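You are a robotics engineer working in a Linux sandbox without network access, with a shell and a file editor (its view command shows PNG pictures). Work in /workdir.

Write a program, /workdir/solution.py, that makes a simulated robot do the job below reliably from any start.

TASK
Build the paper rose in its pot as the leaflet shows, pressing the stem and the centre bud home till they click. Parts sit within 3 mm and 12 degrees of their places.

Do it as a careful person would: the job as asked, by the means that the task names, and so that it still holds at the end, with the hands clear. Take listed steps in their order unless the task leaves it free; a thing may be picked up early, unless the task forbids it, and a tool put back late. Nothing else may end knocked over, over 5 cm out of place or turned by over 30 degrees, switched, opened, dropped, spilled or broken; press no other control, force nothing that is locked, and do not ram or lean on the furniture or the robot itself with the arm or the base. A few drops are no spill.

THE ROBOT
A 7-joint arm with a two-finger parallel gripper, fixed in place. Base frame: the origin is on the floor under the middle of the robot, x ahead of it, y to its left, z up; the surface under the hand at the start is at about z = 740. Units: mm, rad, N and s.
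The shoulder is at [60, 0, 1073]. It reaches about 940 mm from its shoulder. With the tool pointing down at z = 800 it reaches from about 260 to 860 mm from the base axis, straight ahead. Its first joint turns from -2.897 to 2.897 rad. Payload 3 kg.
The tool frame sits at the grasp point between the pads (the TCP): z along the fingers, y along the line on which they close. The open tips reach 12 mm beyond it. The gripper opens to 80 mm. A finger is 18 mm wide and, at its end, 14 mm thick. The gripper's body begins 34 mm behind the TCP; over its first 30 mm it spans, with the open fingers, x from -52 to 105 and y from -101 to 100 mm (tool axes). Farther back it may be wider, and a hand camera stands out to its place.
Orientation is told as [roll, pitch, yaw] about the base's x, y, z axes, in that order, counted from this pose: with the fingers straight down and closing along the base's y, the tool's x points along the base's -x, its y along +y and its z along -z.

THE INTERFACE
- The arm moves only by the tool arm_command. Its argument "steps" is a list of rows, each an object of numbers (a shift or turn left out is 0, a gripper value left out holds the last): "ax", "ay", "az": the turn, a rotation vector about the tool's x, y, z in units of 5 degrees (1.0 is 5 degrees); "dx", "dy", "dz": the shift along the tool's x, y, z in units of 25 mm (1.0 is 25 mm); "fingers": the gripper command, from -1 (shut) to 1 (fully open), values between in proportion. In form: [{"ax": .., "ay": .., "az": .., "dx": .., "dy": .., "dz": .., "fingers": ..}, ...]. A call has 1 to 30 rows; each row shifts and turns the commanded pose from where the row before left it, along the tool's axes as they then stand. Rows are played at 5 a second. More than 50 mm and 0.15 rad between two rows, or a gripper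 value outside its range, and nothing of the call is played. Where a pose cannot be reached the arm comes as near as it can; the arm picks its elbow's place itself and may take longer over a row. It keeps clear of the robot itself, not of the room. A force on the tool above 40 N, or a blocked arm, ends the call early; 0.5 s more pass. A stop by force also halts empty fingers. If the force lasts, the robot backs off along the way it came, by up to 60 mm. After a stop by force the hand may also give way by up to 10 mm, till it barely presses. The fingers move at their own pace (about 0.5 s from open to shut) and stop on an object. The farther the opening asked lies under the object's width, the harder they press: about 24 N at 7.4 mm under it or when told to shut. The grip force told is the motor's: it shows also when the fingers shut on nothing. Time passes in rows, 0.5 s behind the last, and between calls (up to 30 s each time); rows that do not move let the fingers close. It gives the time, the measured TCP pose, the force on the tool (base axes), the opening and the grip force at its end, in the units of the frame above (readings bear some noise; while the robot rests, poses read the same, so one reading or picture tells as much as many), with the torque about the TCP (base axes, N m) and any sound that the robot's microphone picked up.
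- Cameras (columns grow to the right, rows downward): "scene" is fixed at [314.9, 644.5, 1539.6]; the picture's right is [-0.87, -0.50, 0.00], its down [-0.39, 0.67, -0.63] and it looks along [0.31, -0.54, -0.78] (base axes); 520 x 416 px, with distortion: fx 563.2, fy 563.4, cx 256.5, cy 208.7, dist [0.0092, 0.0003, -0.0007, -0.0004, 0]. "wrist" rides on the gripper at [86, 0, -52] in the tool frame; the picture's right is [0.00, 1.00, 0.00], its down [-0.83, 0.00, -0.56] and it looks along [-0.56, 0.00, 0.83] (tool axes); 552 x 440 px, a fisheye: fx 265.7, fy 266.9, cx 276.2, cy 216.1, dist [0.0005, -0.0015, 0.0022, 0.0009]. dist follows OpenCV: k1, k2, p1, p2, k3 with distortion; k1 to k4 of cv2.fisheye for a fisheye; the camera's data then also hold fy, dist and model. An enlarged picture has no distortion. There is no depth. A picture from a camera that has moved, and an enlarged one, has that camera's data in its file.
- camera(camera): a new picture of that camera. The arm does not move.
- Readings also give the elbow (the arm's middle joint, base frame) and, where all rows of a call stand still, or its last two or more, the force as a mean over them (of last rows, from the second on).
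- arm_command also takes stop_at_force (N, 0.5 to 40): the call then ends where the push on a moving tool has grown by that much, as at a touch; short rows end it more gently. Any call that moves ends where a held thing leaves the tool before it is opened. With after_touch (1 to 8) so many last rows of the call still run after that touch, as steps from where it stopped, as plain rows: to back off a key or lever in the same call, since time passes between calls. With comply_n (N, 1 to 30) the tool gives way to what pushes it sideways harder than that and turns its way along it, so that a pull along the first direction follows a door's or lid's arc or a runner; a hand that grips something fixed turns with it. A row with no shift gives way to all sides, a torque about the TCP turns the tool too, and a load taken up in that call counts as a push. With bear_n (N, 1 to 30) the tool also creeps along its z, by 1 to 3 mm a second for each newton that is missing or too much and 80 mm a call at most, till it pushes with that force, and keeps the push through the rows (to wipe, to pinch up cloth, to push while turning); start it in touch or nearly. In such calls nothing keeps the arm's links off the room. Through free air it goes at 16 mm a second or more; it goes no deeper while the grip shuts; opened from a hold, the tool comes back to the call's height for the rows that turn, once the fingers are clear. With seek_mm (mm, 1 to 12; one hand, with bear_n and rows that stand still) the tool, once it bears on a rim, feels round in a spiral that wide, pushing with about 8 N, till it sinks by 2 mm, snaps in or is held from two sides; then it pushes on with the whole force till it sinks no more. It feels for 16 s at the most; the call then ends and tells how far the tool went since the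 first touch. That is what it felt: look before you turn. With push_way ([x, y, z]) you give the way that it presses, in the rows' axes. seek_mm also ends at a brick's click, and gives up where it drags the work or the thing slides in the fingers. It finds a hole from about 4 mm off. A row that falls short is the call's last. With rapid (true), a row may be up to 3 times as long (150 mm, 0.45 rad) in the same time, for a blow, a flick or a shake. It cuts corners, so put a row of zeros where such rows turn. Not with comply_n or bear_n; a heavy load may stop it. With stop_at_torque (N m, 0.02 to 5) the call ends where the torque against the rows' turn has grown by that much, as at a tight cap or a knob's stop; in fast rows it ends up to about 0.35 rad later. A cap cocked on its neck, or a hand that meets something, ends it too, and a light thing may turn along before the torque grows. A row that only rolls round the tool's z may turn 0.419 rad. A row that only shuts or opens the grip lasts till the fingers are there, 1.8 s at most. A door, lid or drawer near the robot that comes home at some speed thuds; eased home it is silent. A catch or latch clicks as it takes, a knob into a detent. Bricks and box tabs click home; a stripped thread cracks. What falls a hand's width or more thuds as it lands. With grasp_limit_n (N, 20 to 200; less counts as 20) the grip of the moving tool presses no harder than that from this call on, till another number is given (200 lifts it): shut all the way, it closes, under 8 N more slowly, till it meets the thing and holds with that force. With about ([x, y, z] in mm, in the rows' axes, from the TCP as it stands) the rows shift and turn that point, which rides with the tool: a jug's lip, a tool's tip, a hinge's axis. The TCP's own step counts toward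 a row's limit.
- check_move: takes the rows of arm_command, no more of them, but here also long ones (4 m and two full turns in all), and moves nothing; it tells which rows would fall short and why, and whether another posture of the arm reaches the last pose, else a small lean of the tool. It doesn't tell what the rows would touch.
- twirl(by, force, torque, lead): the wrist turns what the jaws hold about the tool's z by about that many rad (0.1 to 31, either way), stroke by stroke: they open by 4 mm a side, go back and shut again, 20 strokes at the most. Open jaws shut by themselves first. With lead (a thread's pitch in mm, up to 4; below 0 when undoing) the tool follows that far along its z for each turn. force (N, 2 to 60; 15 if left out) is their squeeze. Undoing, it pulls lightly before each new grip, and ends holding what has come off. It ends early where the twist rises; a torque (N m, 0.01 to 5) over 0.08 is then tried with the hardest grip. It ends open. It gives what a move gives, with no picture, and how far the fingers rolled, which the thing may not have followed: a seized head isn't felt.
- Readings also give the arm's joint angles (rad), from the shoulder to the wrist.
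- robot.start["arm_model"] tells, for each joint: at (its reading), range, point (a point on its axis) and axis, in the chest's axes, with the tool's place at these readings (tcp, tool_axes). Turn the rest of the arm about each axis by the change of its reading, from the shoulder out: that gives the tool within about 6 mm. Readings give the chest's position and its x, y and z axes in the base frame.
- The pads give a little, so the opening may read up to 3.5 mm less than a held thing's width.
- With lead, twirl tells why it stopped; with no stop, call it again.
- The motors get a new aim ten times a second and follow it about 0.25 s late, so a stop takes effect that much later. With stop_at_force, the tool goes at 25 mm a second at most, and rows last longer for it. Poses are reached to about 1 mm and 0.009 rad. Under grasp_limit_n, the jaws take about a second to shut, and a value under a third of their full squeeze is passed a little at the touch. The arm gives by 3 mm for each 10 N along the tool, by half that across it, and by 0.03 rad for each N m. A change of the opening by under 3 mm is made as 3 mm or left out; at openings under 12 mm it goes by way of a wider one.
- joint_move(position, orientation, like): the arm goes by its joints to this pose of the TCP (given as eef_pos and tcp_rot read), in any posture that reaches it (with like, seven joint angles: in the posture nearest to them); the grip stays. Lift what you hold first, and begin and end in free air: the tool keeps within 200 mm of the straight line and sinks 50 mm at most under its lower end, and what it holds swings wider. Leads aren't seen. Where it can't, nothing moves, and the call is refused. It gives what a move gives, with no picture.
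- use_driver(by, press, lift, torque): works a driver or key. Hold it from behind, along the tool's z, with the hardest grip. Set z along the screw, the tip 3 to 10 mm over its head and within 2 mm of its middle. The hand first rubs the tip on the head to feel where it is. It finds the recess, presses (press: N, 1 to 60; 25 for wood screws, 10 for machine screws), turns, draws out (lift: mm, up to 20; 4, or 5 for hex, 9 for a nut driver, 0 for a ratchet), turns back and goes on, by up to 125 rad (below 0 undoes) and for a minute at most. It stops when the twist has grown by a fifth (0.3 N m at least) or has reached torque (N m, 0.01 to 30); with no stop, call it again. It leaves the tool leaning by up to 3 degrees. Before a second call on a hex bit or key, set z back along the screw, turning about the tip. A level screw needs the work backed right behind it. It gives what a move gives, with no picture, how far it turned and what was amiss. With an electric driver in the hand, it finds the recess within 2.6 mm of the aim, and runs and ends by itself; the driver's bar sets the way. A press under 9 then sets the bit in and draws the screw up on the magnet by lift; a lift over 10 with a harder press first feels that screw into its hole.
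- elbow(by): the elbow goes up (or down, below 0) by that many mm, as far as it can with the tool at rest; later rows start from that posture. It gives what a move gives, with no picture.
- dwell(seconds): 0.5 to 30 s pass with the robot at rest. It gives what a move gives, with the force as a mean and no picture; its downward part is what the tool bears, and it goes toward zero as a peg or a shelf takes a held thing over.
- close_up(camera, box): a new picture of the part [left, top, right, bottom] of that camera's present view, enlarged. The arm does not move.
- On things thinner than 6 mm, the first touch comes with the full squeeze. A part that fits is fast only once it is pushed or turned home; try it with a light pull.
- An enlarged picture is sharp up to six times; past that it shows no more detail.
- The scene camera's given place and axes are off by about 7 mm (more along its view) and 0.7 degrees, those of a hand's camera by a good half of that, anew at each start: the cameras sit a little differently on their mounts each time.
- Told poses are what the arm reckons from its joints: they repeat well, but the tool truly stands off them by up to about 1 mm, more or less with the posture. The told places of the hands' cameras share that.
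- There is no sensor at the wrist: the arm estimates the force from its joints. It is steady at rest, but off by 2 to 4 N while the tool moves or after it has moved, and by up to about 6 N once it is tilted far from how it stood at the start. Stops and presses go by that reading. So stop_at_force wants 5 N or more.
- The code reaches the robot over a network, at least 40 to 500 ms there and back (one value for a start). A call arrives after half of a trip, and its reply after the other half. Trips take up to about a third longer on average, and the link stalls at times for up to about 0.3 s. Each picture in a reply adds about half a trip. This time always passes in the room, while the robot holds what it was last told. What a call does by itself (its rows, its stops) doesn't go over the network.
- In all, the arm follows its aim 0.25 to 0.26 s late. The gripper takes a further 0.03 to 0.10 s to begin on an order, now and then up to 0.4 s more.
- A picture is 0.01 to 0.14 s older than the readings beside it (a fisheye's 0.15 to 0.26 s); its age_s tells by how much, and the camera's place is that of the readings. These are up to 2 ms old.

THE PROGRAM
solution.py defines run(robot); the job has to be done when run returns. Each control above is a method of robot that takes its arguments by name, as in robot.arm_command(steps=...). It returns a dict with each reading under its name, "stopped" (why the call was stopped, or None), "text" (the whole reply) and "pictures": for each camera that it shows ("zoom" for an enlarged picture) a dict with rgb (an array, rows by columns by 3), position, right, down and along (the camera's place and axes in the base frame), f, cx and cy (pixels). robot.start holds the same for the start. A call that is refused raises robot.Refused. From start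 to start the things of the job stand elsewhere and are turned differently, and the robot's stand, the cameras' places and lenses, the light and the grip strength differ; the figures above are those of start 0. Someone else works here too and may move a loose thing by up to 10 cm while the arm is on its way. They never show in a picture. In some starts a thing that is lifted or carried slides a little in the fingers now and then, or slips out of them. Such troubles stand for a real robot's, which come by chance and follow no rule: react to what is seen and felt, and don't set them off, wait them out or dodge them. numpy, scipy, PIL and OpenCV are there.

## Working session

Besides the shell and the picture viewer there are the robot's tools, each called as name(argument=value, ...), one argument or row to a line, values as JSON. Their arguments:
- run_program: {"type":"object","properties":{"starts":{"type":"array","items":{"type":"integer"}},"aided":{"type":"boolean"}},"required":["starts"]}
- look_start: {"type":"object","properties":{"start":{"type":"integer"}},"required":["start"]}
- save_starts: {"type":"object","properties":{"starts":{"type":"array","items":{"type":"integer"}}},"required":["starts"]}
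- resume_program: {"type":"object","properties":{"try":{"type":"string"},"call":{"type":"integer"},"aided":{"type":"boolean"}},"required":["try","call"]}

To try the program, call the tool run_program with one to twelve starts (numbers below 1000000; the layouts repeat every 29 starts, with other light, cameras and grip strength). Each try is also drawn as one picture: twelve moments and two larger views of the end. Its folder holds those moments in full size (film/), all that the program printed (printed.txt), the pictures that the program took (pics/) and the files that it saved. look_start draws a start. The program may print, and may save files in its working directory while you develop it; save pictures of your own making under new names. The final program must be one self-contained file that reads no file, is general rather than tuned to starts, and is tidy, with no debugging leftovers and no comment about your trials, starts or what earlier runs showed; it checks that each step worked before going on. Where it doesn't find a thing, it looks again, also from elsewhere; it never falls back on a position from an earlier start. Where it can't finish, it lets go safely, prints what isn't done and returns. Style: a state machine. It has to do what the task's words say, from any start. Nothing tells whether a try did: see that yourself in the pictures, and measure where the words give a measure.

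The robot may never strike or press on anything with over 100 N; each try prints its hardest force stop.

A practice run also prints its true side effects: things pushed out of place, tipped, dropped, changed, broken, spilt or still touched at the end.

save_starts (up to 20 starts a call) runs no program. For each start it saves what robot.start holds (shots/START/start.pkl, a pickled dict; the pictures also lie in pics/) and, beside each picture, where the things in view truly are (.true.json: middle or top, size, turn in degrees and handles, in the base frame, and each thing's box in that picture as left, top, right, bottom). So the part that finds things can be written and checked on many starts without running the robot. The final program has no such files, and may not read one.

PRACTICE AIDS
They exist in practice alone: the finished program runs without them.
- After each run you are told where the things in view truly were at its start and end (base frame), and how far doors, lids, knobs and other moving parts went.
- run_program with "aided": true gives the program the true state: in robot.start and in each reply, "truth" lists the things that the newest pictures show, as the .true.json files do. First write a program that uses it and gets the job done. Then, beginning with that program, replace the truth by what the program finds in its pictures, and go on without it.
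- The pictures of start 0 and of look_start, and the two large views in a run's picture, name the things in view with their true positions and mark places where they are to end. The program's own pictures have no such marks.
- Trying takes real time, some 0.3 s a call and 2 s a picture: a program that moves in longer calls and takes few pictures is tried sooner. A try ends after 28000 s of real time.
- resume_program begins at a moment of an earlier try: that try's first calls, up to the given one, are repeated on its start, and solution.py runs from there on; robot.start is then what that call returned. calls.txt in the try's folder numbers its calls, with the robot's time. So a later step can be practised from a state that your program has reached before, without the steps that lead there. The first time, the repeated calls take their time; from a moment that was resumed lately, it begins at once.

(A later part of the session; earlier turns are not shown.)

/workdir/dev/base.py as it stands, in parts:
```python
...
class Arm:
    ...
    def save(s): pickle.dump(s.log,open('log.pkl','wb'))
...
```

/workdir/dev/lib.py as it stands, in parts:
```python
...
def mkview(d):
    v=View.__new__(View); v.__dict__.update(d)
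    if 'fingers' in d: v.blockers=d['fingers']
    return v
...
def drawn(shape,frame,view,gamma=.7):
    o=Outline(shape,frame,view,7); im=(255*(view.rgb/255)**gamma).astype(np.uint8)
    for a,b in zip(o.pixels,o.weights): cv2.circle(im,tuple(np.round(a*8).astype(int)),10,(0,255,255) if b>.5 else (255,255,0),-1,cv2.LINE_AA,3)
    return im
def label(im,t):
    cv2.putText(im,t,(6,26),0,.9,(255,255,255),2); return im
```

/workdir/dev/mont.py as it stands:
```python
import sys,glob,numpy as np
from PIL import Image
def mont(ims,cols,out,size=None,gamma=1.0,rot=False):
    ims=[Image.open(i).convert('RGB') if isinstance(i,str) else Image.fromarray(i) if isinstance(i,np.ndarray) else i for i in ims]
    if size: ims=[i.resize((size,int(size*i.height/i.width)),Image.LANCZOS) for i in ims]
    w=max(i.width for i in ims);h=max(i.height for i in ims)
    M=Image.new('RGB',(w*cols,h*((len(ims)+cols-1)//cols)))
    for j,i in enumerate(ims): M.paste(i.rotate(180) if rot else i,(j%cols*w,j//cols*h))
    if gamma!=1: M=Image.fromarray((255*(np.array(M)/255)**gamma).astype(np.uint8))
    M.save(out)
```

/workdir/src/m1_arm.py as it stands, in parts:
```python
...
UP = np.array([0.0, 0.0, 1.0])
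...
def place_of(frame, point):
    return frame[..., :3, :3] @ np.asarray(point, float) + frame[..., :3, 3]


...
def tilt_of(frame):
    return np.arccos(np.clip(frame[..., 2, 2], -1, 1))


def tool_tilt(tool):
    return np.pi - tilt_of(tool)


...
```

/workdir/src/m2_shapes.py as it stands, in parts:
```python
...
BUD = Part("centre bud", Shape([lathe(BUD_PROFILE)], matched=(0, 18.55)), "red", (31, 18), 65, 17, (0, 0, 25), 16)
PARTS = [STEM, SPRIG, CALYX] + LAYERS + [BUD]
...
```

View /workdir/runs/029_start7/film.png

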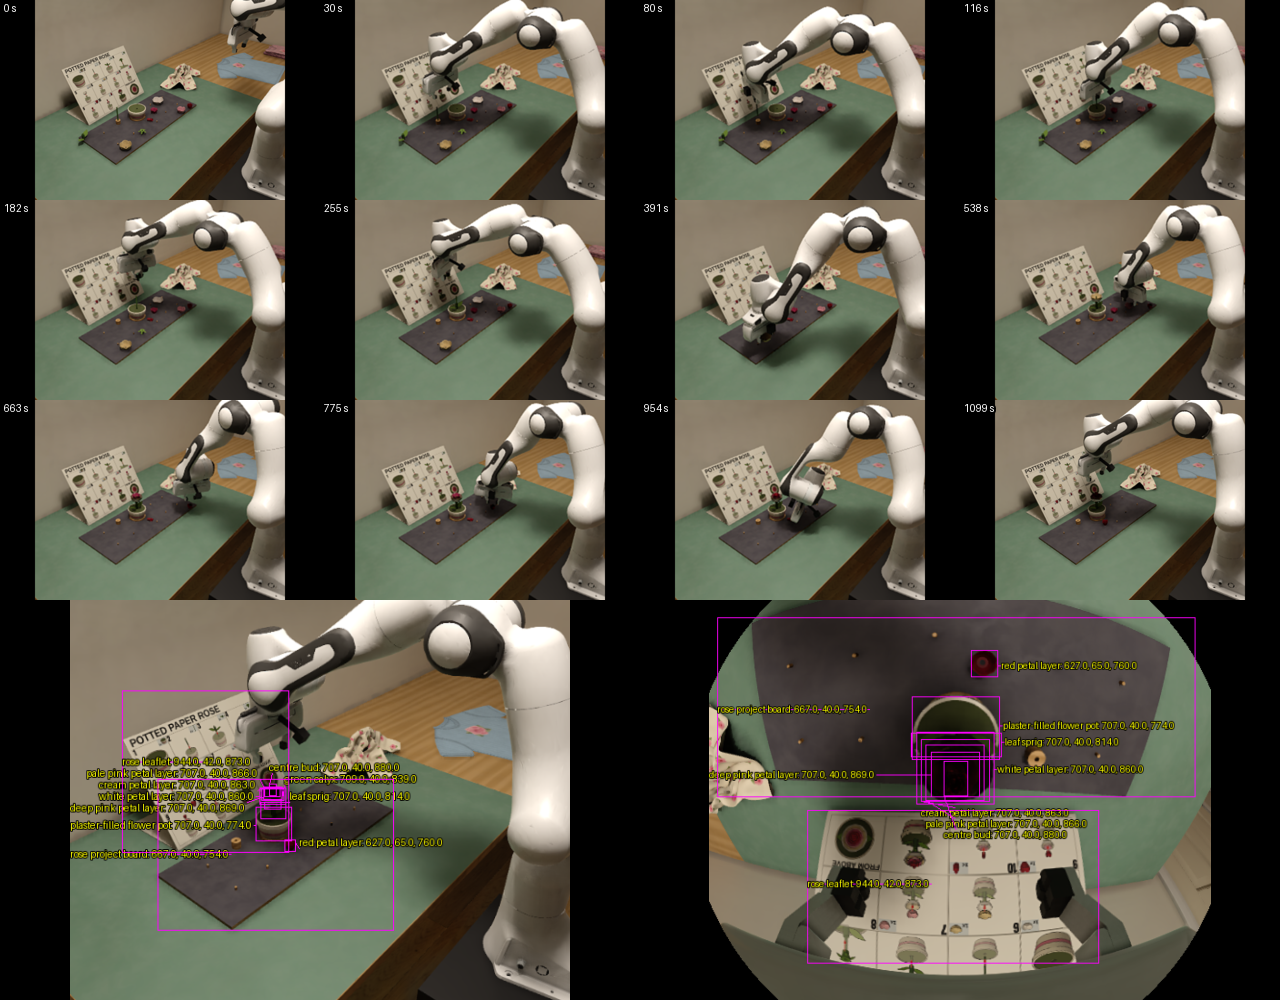

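```bash
cd /workdir/dev; cat > tf.py <<'EOF'
from lib import *
L=pickle.load(open('/workdir/runs/%s/log.pkl'%sys.argv[1],'rb')); name=sys.argv[2]; ims=[]
P=next(p for p in PARTS if name in p.name)
for e in L:
    if e['call']>=int(sys.argv[3]) and e['call']<=int(sys.argv[4]) and e['state'] in('grasp','inspect','thread'):
        G={}
        for f in e['fits']: G.setdefault(f['views'][0]['rgb'].tobytes()[:20000],[]).append(f)
        for g in G.values():
            f=g[0]
            for h in g:
                if h['q']>f['q']+.02: f=h
            t=next((v for k,v in f['truth'].items() if name in k),None); W=f['tool']@f['frame']
            mid=P.shape.middle if P is not BUD else 16*UP
            print(e['call'],e['state'],len(g),'q %.2f'%f['q'],'true',t['centre'],t.get('tilt'),t.get('yaw'),'est',place_of(W,mid).round(1),np.degrees(tilt_of(W)).round(),'in tool',place_of(inv(f['tool']),t['centre']).round(1))
            ims.append(label(drawn(P.shape,f['frame'],mkview(f['views'][0])),'%d %.2f'%(e['call'],f['q'])))
from PIL import Image
n=len(ims); W=min(n,5); H=(n+W-1)//W; o=np.zeros((H*320,W*320,3),np.uint8)
for i,im in enumerate(ims): o[i//W*320:i//W*320+320,i%W*320:i%W*320+320]=cv2.resize(im,(320,320),interpolation=cv2.INTER_AREA)
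Image.fromarray(o).save('/tmp/m.png')
EOF
python tf.py 029_start7 bud 800 920
```

```text
812 grasp 1 q 0.97 true [630.0, 26.0, 758.0] 90 -57.0 est [627.6  24.6 757.8] 88.0 in tool [-12.6   0.6  13.6]
819 inspect 1 q 0.94 true [630.0, 25.0, 803.0] 90 -57.0 est [627.5  24.1 802.1] 88.0 in tool [-12.6   0.2  12.8]
832 thread 19 q 0.83 true [705.0, 40.0, 911.0] 2 -79.0 est [705.2  41.4 916.5] 15.0 in tool [-14.3   0.1  15.2]
832 thread 1 q 0.90 true [707.0, 36.0, 911.0] 21 -79.0 est [705.9  39.3 915.5] 1.0 in tool [-14.5  -0.2  14.1]
832 thread 1 q 0.89 true [707.0, 37.0, 911.0] 21 -79.0 est [705.7  40.1 915.9] 0.0 in tool [-14.7   0.1  14.3]
832 thread 1 q 0.85 true [707.0, 37.0, 911.0] 25 -80.0 est [706.1  40.3 915.2] 0.0 in tool [-14.2  -0.4  13.8]
832 thread 19 q 0.91 true [706.0, 35.0, 912.0] 25 -80.0 est [706.1  36.  911.3] 23.0 in tool [-14.5  -0.3  13.3]
899 inspect 1 q 0.94 true [706.0, 35.0, 942.0] 25 -80.0 est [706.3  36.  941.5] 24.0 in tool [-14.1  -0.4  13.3]
912 thread 1 q 0.96 true [706.0, 41.0, 916.0] 1 65.0 est [705.9  40.6 916. ] 0.0 in tool [-14.1   0.3  13.7]
912 thread 1 q 0.76 true [706.0, 41.0, 883.0] 1 65.0 est [704.1  38.2 883.5] 4.0 in tool [-14.3   0.4  13.1]
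```

View /tmp/m.png

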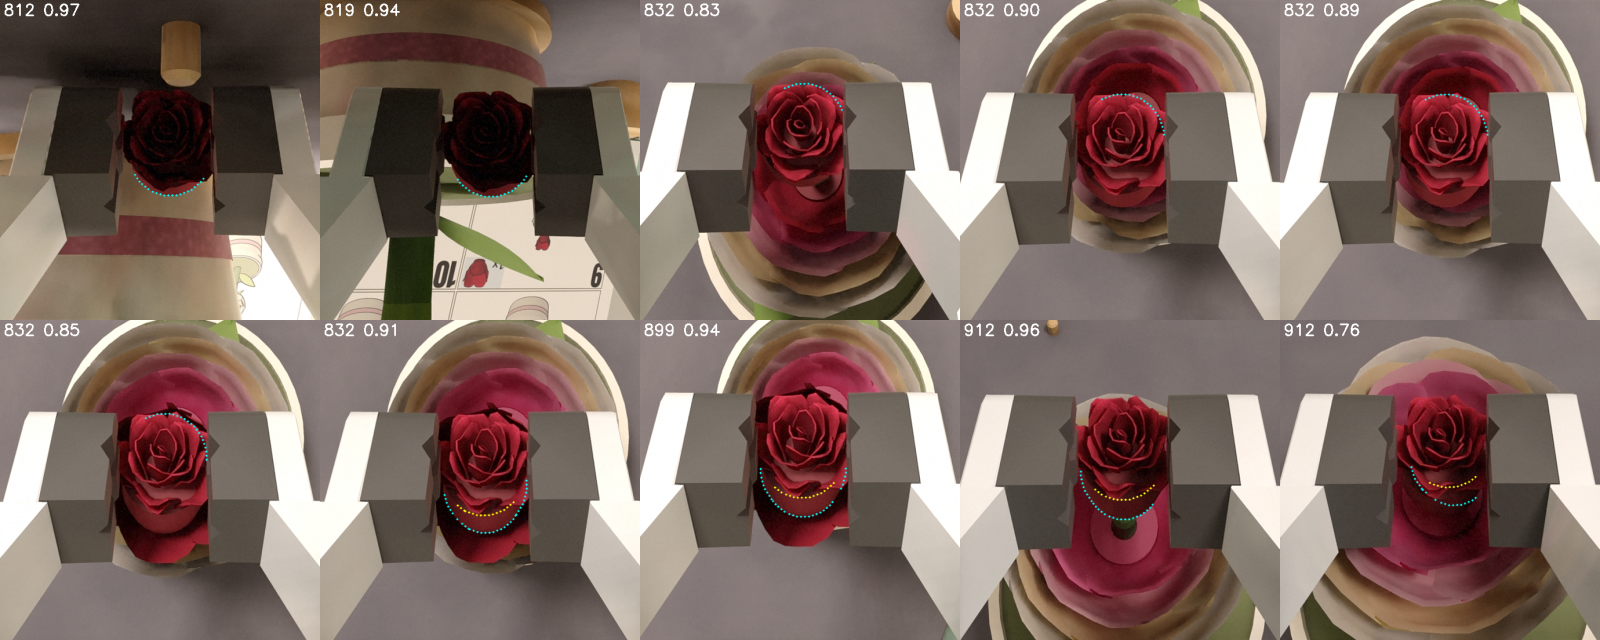

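```bash
cd /workdir; grep -v "feel\|survey\|recover\|find_board\|calibrate" runs/029_start10/trace.txt | sed -n '/locate calyx/,/locate cream/p' | cut -c1-170 | head -70
```

```text
199 t222 locate calyx cpu1.3 w0.0/12 tilt-0 [cal q0.96 0.0,-0.4,0.1 -18,-6,-5] 
207 t234 reach calyx cpu1.1 w48.8/0 tilt+0 [cal q0.95 -0.0,-0.4,-0.3 -0,0,-0] 
215 t243 grasp calyx cpu0.1 w38.6/17 tilt+0 [cal q0.90 -1.4,-0.1,0.1 -3,-1,2] 
222 t244 inspect calyx cpu0.1 w38.6/17 tilt+0 [cal q0.90 -0.9,-0.1,-0.3 -3,-1,2] 
      call 226 swing off [ 0.1 -0.  -0.   0.1  0.  -0.  -0.5]
224 t248 aim calyx cpu0.5 w34.2/0 tilt+0  SETBACK a move ended early: the held thing left the tool; the commanded pose is now the measured one
242 t276 locate calyx cpu1.6 w34.2/0 tilt+0 [cal q0.97 1.2,1.6,0.5 -16,14,-1] 
251 t286 reach calyx cpu1.0 w49.2/0 tilt+25 [cal q0.99 -0.1,-0.0,-0.2 0,0,0] 
258 t298 grasp calyx cpu0.2 w38.7/18 tilt+25 [cal q0.90 -1.2,-0.3,0.4 -1,-1,-0] 
270 t300 inspect calyx cpu0.1 w38.7/19 tilt+25 [cal q0.90 -0.5,-0.3,0.0 -1,-1,-0] 
272 t300 aim calyx cpu0.1 w38.7/19 tilt+25  
272 t314 put_down calyx cpu0.7 w48.7/0 tilt-35  
280 t321 locate calyx cpu1.3 w48.7/0 tilt-0 [cal q0.97 -0.5,-0.4,0.7 3,-6,0] 
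288 t331 reach calyx cpu0.8 w48.7/0 tilt+25 [cal q0.99 -0.0,0.1,-0.1 0,-0,-0] 
295 t343 grasp calyx cpu0.2 w38.7/19 tilt+25 [cal q0.91 -0.4,-0.7,0.7 1,-1,1] 
306 t344 inspect calyx cpu0.1 w38.7/19 tilt+25 [cal q0.92 0.1,-0.7,0.4 1,-1,1] 
308 t344 aim calyx cpu0.0 w38.7/19 tilt+25  
308 t358 put_down calyx cpu0.6 w48.7/0 tilt-40  
316 t366 locate calyx cpu1.9 w48.7/0 tilt-0 [cal q0.97 -0.1,-1.1,-0.2 22,-0,-5] 
324 t375 reach calyx cpu0.9 w48.7/0 tilt+25 [cal q0.98 -0.0,-0.1,-0.2 0,-0,-0] 
331 t386 grasp calyx cpu0.2 w38.7/19 tilt+25 [cal q0.92 -0.8,-0.3,0.5 2,-1,-0] 
340 t387 inspect calyx cpu0.1 w38.7/18 tilt+25 [cal q0.91 -0.3,-0.3,0.2 2,-1,-0] 
342 t387 aim calyx cpu0.0 w38.7/18 tilt+25  
342 t401 put_down calyx cpu0.6 w48.7/0 tilt-35  
350 t409 locate calyx cpu1.2 w48.7/0 tilt+0 [cal q0.97 -1.4,1.3,1.3 -16,-17,2] 
358 t418 reach calyx cpu0.7 w48.7/0 tilt+25 [cal q0.98 0.1,-0.1,-0.3 -0,-0,-0] 
365 t431 grasp calyx cpu0.1 w38.7/19 tilt+25 [cal q0.92 -0.6,0.3,0.9 -0,-1,-0] 
377 t432 inspect calyx cpu0.1 w38.7/19 tilt+25 [cal q0.92 0.0,0.3,0.4 -0,-1,-0] 
379 t432 aim calyx cpu0.1 w38.7/19 tilt+25  
      call 381 swing off [ 0.1 -0.1  0.   0.1 -0.2 -0.2  1. ]
379 t435 put_down calyx cpu0.5 w33.8/0 tilt+21  SETBACK a move ended early: the held thing left the tool; the commanded pose is now the measured one
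395 t458 locate calyx cpu1.3 w33.8/0 tilt+0 [cal q0.96 -1.2,1.4,0.3 -17,-15,-6] 
404 t465 reach calyx cpu0.8 w48.8/0 tilt+25 [cal q0.99 -0.5,-0.1,-0.2 -0,-0,0] 
409 t474 grasp calyx cpu0.1 w38.7/18 tilt+25 [cal q0.90 -1.2,-0.6,-0.0 2,-2,-0] 
416 t475 inspect calyx cpu0.1 w38.7/18 tilt+25 [cal q0.90 -0.7,-0.6,-0.3 2,-2,-0] 
418 t475 aim calyx cpu0.0 w38.7/18 tilt+25  
418 t489 put_down calyx cpu0.5 w48.7/0 tilt-35  
426 t496 locate calyx cpu1.2 w48.7/0 tilt+0 [cal q0.96 -1.4,1.1,1.2 -17,-16,-5] 
434 t505 reach calyx cpu0.8 w48.7/0 tilt+15 [cal q0.98 0.1,0.3,-0.1 0,-0,-0] 
441 t513 grasp calyx cpu0.1 w38.8/17 tilt+15 [cal q0.92 -0.4,-0.5,0.9 2,-1,1] 
448 t514 inspect calyx cpu0.1 w38.8/16 tilt+15 [cal q0.91 0.2,-0.5,0.7 1,-1,1] 
450 t514 aim calyx cpu0.0 w38.8/16 tilt+15  
      call 456 {'stop_at_force': 6} z775.4 ['stopped in row 18: the held thing left the tool; the commanded pose is now the measured one']
450 t526 put_down calyx cpu0.5 w32.8/0 tilt-40  SETBACK a move ended early: stopped in row 18: the held thing left the tool; the commanded pose is now the measured one
508 t589 locate calyx cpu1.2 w32.8/0 tilt+0 [cal q0.97 1.3,1.7,0.5 -16,14,-2] 
517 t595 reach calyx cpu0.6 w48.8/0 tilt+25 [cal q0.98 -0.4,-0.2,-0.1 0,-0,0] 
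522 t605 grasp calyx cpu0.1 w38.7/18 tilt+25 [cal q0.92 -0.5,-0.4,0.7 1,-1,1] 
531 t606 inspect calyx cpu0.1 w38.7/18 tilt+25 [cal q0.92 0.0,-0.4,0.3 1,-1,1] 
533 t606 aim calyx cpu0.0 w38.7/18 tilt+25  
533 t620 put_down calyx cpu0.5 w48.7/0 tilt-40  
541 t628 locate calyx cpu1.3 w48.7/0 tilt+0 [cal q0.97 -2.3,0.5,0.8 -6,-27,0] 
549 t637 reach calyx cpu0.8 w48.7/0 tilt+25 [cal q0.99 -0.3,0.2,-0.3 0,-0,-0] 
556 t646 grasp calyx cpu0.1 w38.8/18 tilt+25 [cal q0.91 -0.9,-0.2,0.6 0,-1,0] 
563 t647 inspect calyx cpu0.1 w38.8/18 tilt+25 [cal q0.91 -0.6,-0.2,0.4 -0,-1,-0] 
565 t647 aim calyx cpu0.0 w38.8/18 tilt+25  
565 t661 put_down calyx cpu0.7 w48.8/0 tilt-35  
573 t668 locate calyx cpu1.4 w48.8/0 tilt-0 [cal q0.97 1.1,1.4,0.4 -17,13,4] 
581 t674 reach calyx cpu0.8 w48.8/0 tilt-20 [cal q0.96 0.2,-0.1,-0.4 -0,0,0] 
586 t687 grasp calyx cpu0.1 w38.8/18 tilt-20 [cal q0.80 -2.3,-0.7,1.0 -1,-1,1] 
598 t688 inspect calyx cpu0.1 w38.8/18 tilt-20 [cal q0.82 -1.2,-0.7,0.5 -1,-1,1] 
600 t688 aim calyx cpu0.0 w38.8/18 tilt-20  
600 t703 put_down calyx cpu0.6 w48.8/0 tilt+60  
608 t710 locate calyx cpu1.5 w48.8/0 tilt-0 [cal q0.98 -1.7,-2.2,0.6 15,-20,-2] 
616 t720 reach calyx cpu0.8 w48.8/0 tilt+25 [cal q0.98 0.1,-0.3,-0.1 0,-0,-0] 
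623 t730 grasp calyx cpu0.1 w38.7/18 tilt+25 [cal q0.91 -0.1,-0.4,1.1 1,-1,2] 
632 t731 inspect calyx cpu0.1 w38.7/19 tilt+25 [cal q0.91 0.3,-0.4,0.8 1,-1,2] 
634 t731 aim calyx cpu0.0 w38.7/19 tilt+25  
634 t748 put_down calyx cpu0.5 w48.7/0 tilt-40  
643 t755 locate calyx cpu1.2 w48.7/0 tilt+0 [cal q0.97 -0.1,1.6,0.9 -17,-4,4] 
651 t765 reach calyx cpu0.8 w48.7/0 tilt+25 [cal q0.98 -0.2,0.1,-0.2 0,-0,-0] 
```

```bash
cd /workdir/dev; cat > tp.py <<'EOF'
from lib import *
L=pickle.load(open('/workdir/runs/%s/log.pkl'%sys.argv[1],'rb')); name=sys.argv[2]
P=next(p for p in PARTS if name in p.name); prev=None
for e in L:
    if e['part']==P.name and e['state'] in ('locate','grasp','put_down','release','verify'):
        t=next((v for k,v in e['truth'].items() if name in k),None); f=e['site']['loose'].get(P.name)
        if e['state']=='grasp' and e['hold'] is not None: print('   grip: tool tilt %.0f, rel %.0f'%(np.degrees(tool_tilt(e['tool'])),np.degrees(tool_tilt(inv(e['hold'])))),inv(e['hold'])[:3,3].round(1),end=''); continue
        print('' if e['state']=='put_down' else '\n',e['call'],e['state'],t['centre'],t.get('tilt'),'est',f is not None and np.degrees(tilt_of(f)).round(),e['res'][:20],end='')
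EOF
python tp.py 029_start10 calyx
```

```text
 199 locate [577.0, 305.0, 759.0] 0 est 0.0    grip: tool tilt 0, rel 0 [ 6.3 -0.4 15.1]
 242 locate [602.0, 299.0, 759.0] 180 est 180.0    grip: tool tilt 25, rel 155 [ 0.7 -1.8  4.4] 272 put_down [602.0, -152.0, 759.0] 180 est 119.0 
 280 locate [602.0, -152.0, 759.0] 180 est 180.0    grip: tool tilt 25, rel 155 [-8.3 -6.5  3.9] 308 put_down [601.0, -153.0, 759.0] 180 est 114.0 
 316 locate [601.0, -153.0, 759.0] 180 est 180.0    grip: tool tilt 25, rel 155 [-1.3  1.1  4.1] 342 put_down [604.0, -154.0, 759.0] 180 est 118.0 
 350 locate [604.0, -154.0, 759.0] 180 est 180.0    grip: tool tilt 25, rel 155 [3.8 9.7 3.7] 379 put_down [607.0, -156.0, 759.0] 180 est False SETBACK a move ended
 395 locate [607.0, -156.0, 759.0] 180 est 180.0    grip: tool tilt 25, rel 155 [-1.8 -0.9  3.8] 418 put_down [602.0, -146.0, 759.0] 180 est 118.0 
 426 locate [602.0, -146.0, 759.0] 180 est 180.0    grip: tool tilt 15, rel 165 [2.4 8.2 4.7] 450 put_down [597.0, -156.0, 759.0] 180 est False SETBACK a move ended
 508 locate [597.0, -156.0, 759.0] 180 est 180.0    grip: tool tilt 25, rel 155 [-8.4 -6.1  3.6] 533 put_down [603.0, -156.0, 759.0] 180 est 114.0 
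 541 locate [603.0, -156.0, 759.0] 180 est 180.0    grip: tool tilt 25, rel 155 [ 0.8 -2.   4.1] 565 put_down [604.0, -150.0, 759.0] 180 est 119.0 
 573 locate [604.0, -150.0, 759.0] 180 est 180.0    grip: tool tilt 20, rel 160 [ 2.5 -8.7  4.5] 600 put_down [529.0, 322.0, 759.0] 180 est 101.0 
 608 locate [529.0, 322.0, 759.0] 180 est 180.0    grip: tool tilt 25, rel 155 [-8.2 -6.1  4.4] 634 put_down [603.0, -152.0, 759.0] 180 est 114.0 
 643 locate [603.0, -152.0, 759.0] 180 est 180.0    grip: tool tilt 25, rel 155 [-1.7  0.9  3.9] 667 put_down [602.0, -156.0, 759.0] 180 est 119.0 
 675 locate [602.0, -156.0, 759.0] 180 est 180.0    grip: tool tilt 25, rel 155 [-8.3 -5.9  4.3] 699 put_down [605.0, -154.0, 759.0] 180 est 114.0 
 707 locate [605.0, -154.0, 759.0] 180 est 180.0    grip: tool tilt 25, rel 155 [-1.4  1.2  4.3] 731 put_down [604.0, -152.0, 759.0] 180 est 118.0 
 739 locate [604.0, -152.0, 759.0] 180 est 180.0    grip: tool tilt 20, rel 160 [ 3.2 -9.   3.9] 763 put_down [606.0, -159.0, 759.0] 180 est 118.0 
 771 locate [606.0, -159.0, 759.0] 180 est 180.0    grip: tool tilt 25, rel 155 [10.  -0.4  4.5] 796 put_down [604.0, -151.0, 759.0] 180 est 114.0 
 804 locate [604.0, -151.0, 759.0] 180 est 180.0    grip: tool tilt 25, rel 155 [ 0.5 -1.8  4. ] 828 put_down [602.0, -153.0, 759.0] 180 est 119.0 
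 836 locate [602.0, -153.0, 759.0] 180 est 180.0    grip: tool tilt 25, rel 155 [-7.9 -5.7  4.5] 862 put_down [604.0, -155.0, 759.0] 180 est 114.0 
 870 locate [604.0, -155.0, 759.0] 180 est 180.0    grip: tool tilt 25, rel 155 [1.7 0.2 4.3] 894 put_down [611.0, -123.0, 759.0] 180 est False SETBACK a move ended
 910 locate [611.0, -123.0, 759.0] 180 est 180.0    grip: tool tilt 25, rel 155 [-2.1 -1.1  4. ] 940 put_down [600.0, -155.0, 759.0] 180 est 119.0 
 948 locate [600.0, -155.0, 759.0] 180 est 180.0 
 963 grasp [600.0, -155.0, 759.0] 180 est 180.0 SETBACK the fingers 
 983 locate [600.0, -155.0, 759.0] 180 est 180.0    grip: tool tilt 25, rel 155 [10.4 -0.   3.9] 1011 put_down [605.0, -153.0, 759.0] 180 est 114.0 
 1019 locate [605.0, -153.0, 759.0] 180 est 180.0    grip: tool tilt 25, rel 155 [ 0.6 -2.3  3.9] 1048 put_down [603.0, -149.0, 759.0] 180 est 118.0 
 1056 locate [603.0, -149.0, 759.0] 180 est 180.0    grip: tool tilt 25, rel 155 [10.3 -0.2  3.8] 1080 put_down [601.0, -153.0, 759.0] 180 est 114.0 
 1088 locate [601.0, -153.0, 759.0] 180 est 180.0    grip: tool tilt 25, rel 155 [-2.3  0.8  4.5] 1117 put_down [605.0, -156.0, 759.0] 180 est 119.0 
 1125 locate [605.0, -156.0, 759.0] 180 est 180.0    grip: tool tilt 25, rel 155 [ 2.7 -9.5  4.1] 1154 put_down [604.0, -151.0, 759.0] 180 est 114.0 
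 1162 locate [604.0, -151.0, 759.0] 180 est 180.0    grip: tool tilt 25, rel 155 [-2.   1.5  4.4] 1188 put_down [602.0, -151.0, 759.0] 180 est 119.0 
 1196 locate [602.0, -151.0, 759.0] 180 est 180.0    grip: tool tilt 25, rel 155 [ 3.5 -9.9  4. ] 1220 put_down [604.0, -156.0, 759.0] 180 est 113.0 
 1228 locate [604.0, -156.0, 759.0] 180 est 180.0    grip: tool tilt 25, rel 155 [ 1.7 -0.5  4. ] 1252 put_down [607.0, -154.0, 759.0] 180 est 119.0 
 1260 locate [607.0, -154.0, 759.0] 180 est 180.0    grip: tool tilt 25, rel 155 [ 3.6 -9.7  3.4] 1289 put_down [603.0, -152.0, 759.0] 180 est 114.0 
 1297 locate [603.0, -152.0, 759.0] 180 est 180.0    grip: tool tilt 25, rel 155 [ 2.  -0.3  3.7] 1321 put_down [603.0, -154.0, 759.0] 180 est 119.0 
 1329 locate [603.0, -154.0, 759.0] 180 est 180.0    grip: tool tilt 15, rel 165 [-6.7 -5.9  4.9] 1358 put_down [606.0, -156.0, 759.0] 180 est 124.0 
 1366 locate [606.0, -156.0, 759.0] 180 est 180.0    grip: tool tilt 25, rel 155 [-2.2  1.1  4. ] 1390 put_down [603.0, -152.0, 759.0] 180 est 118.0 
 1398 locate [603.0, -152.0, 759.0] 180 est 180.0    grip: tool tilt 25, rel 155 [-8.6 -6.5  3.9] 1422 put_down [601.0, -153.0, 759.0] 180 est 114.0 
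 1430 locate [601.0, -153.0, 759.0] 180 est 180.0    grip: tool tilt 25, rel 155 [-1.3 -1.4  3.9] 1454 put_down [545.0, 325.0, 761.0] 48 est False SETBACK a move ended
 1509 locate [545.0, 325.0, 761.0] 48 est 47.0    grip: tool tilt 17, rel 31 [ 8.6 -0.5 17. ]
 1561 release [658.0, 91.0, 839.0] 0 est 0.0 
 1564 verify [658.0, 91.0, 839.0] 0 est False 
```

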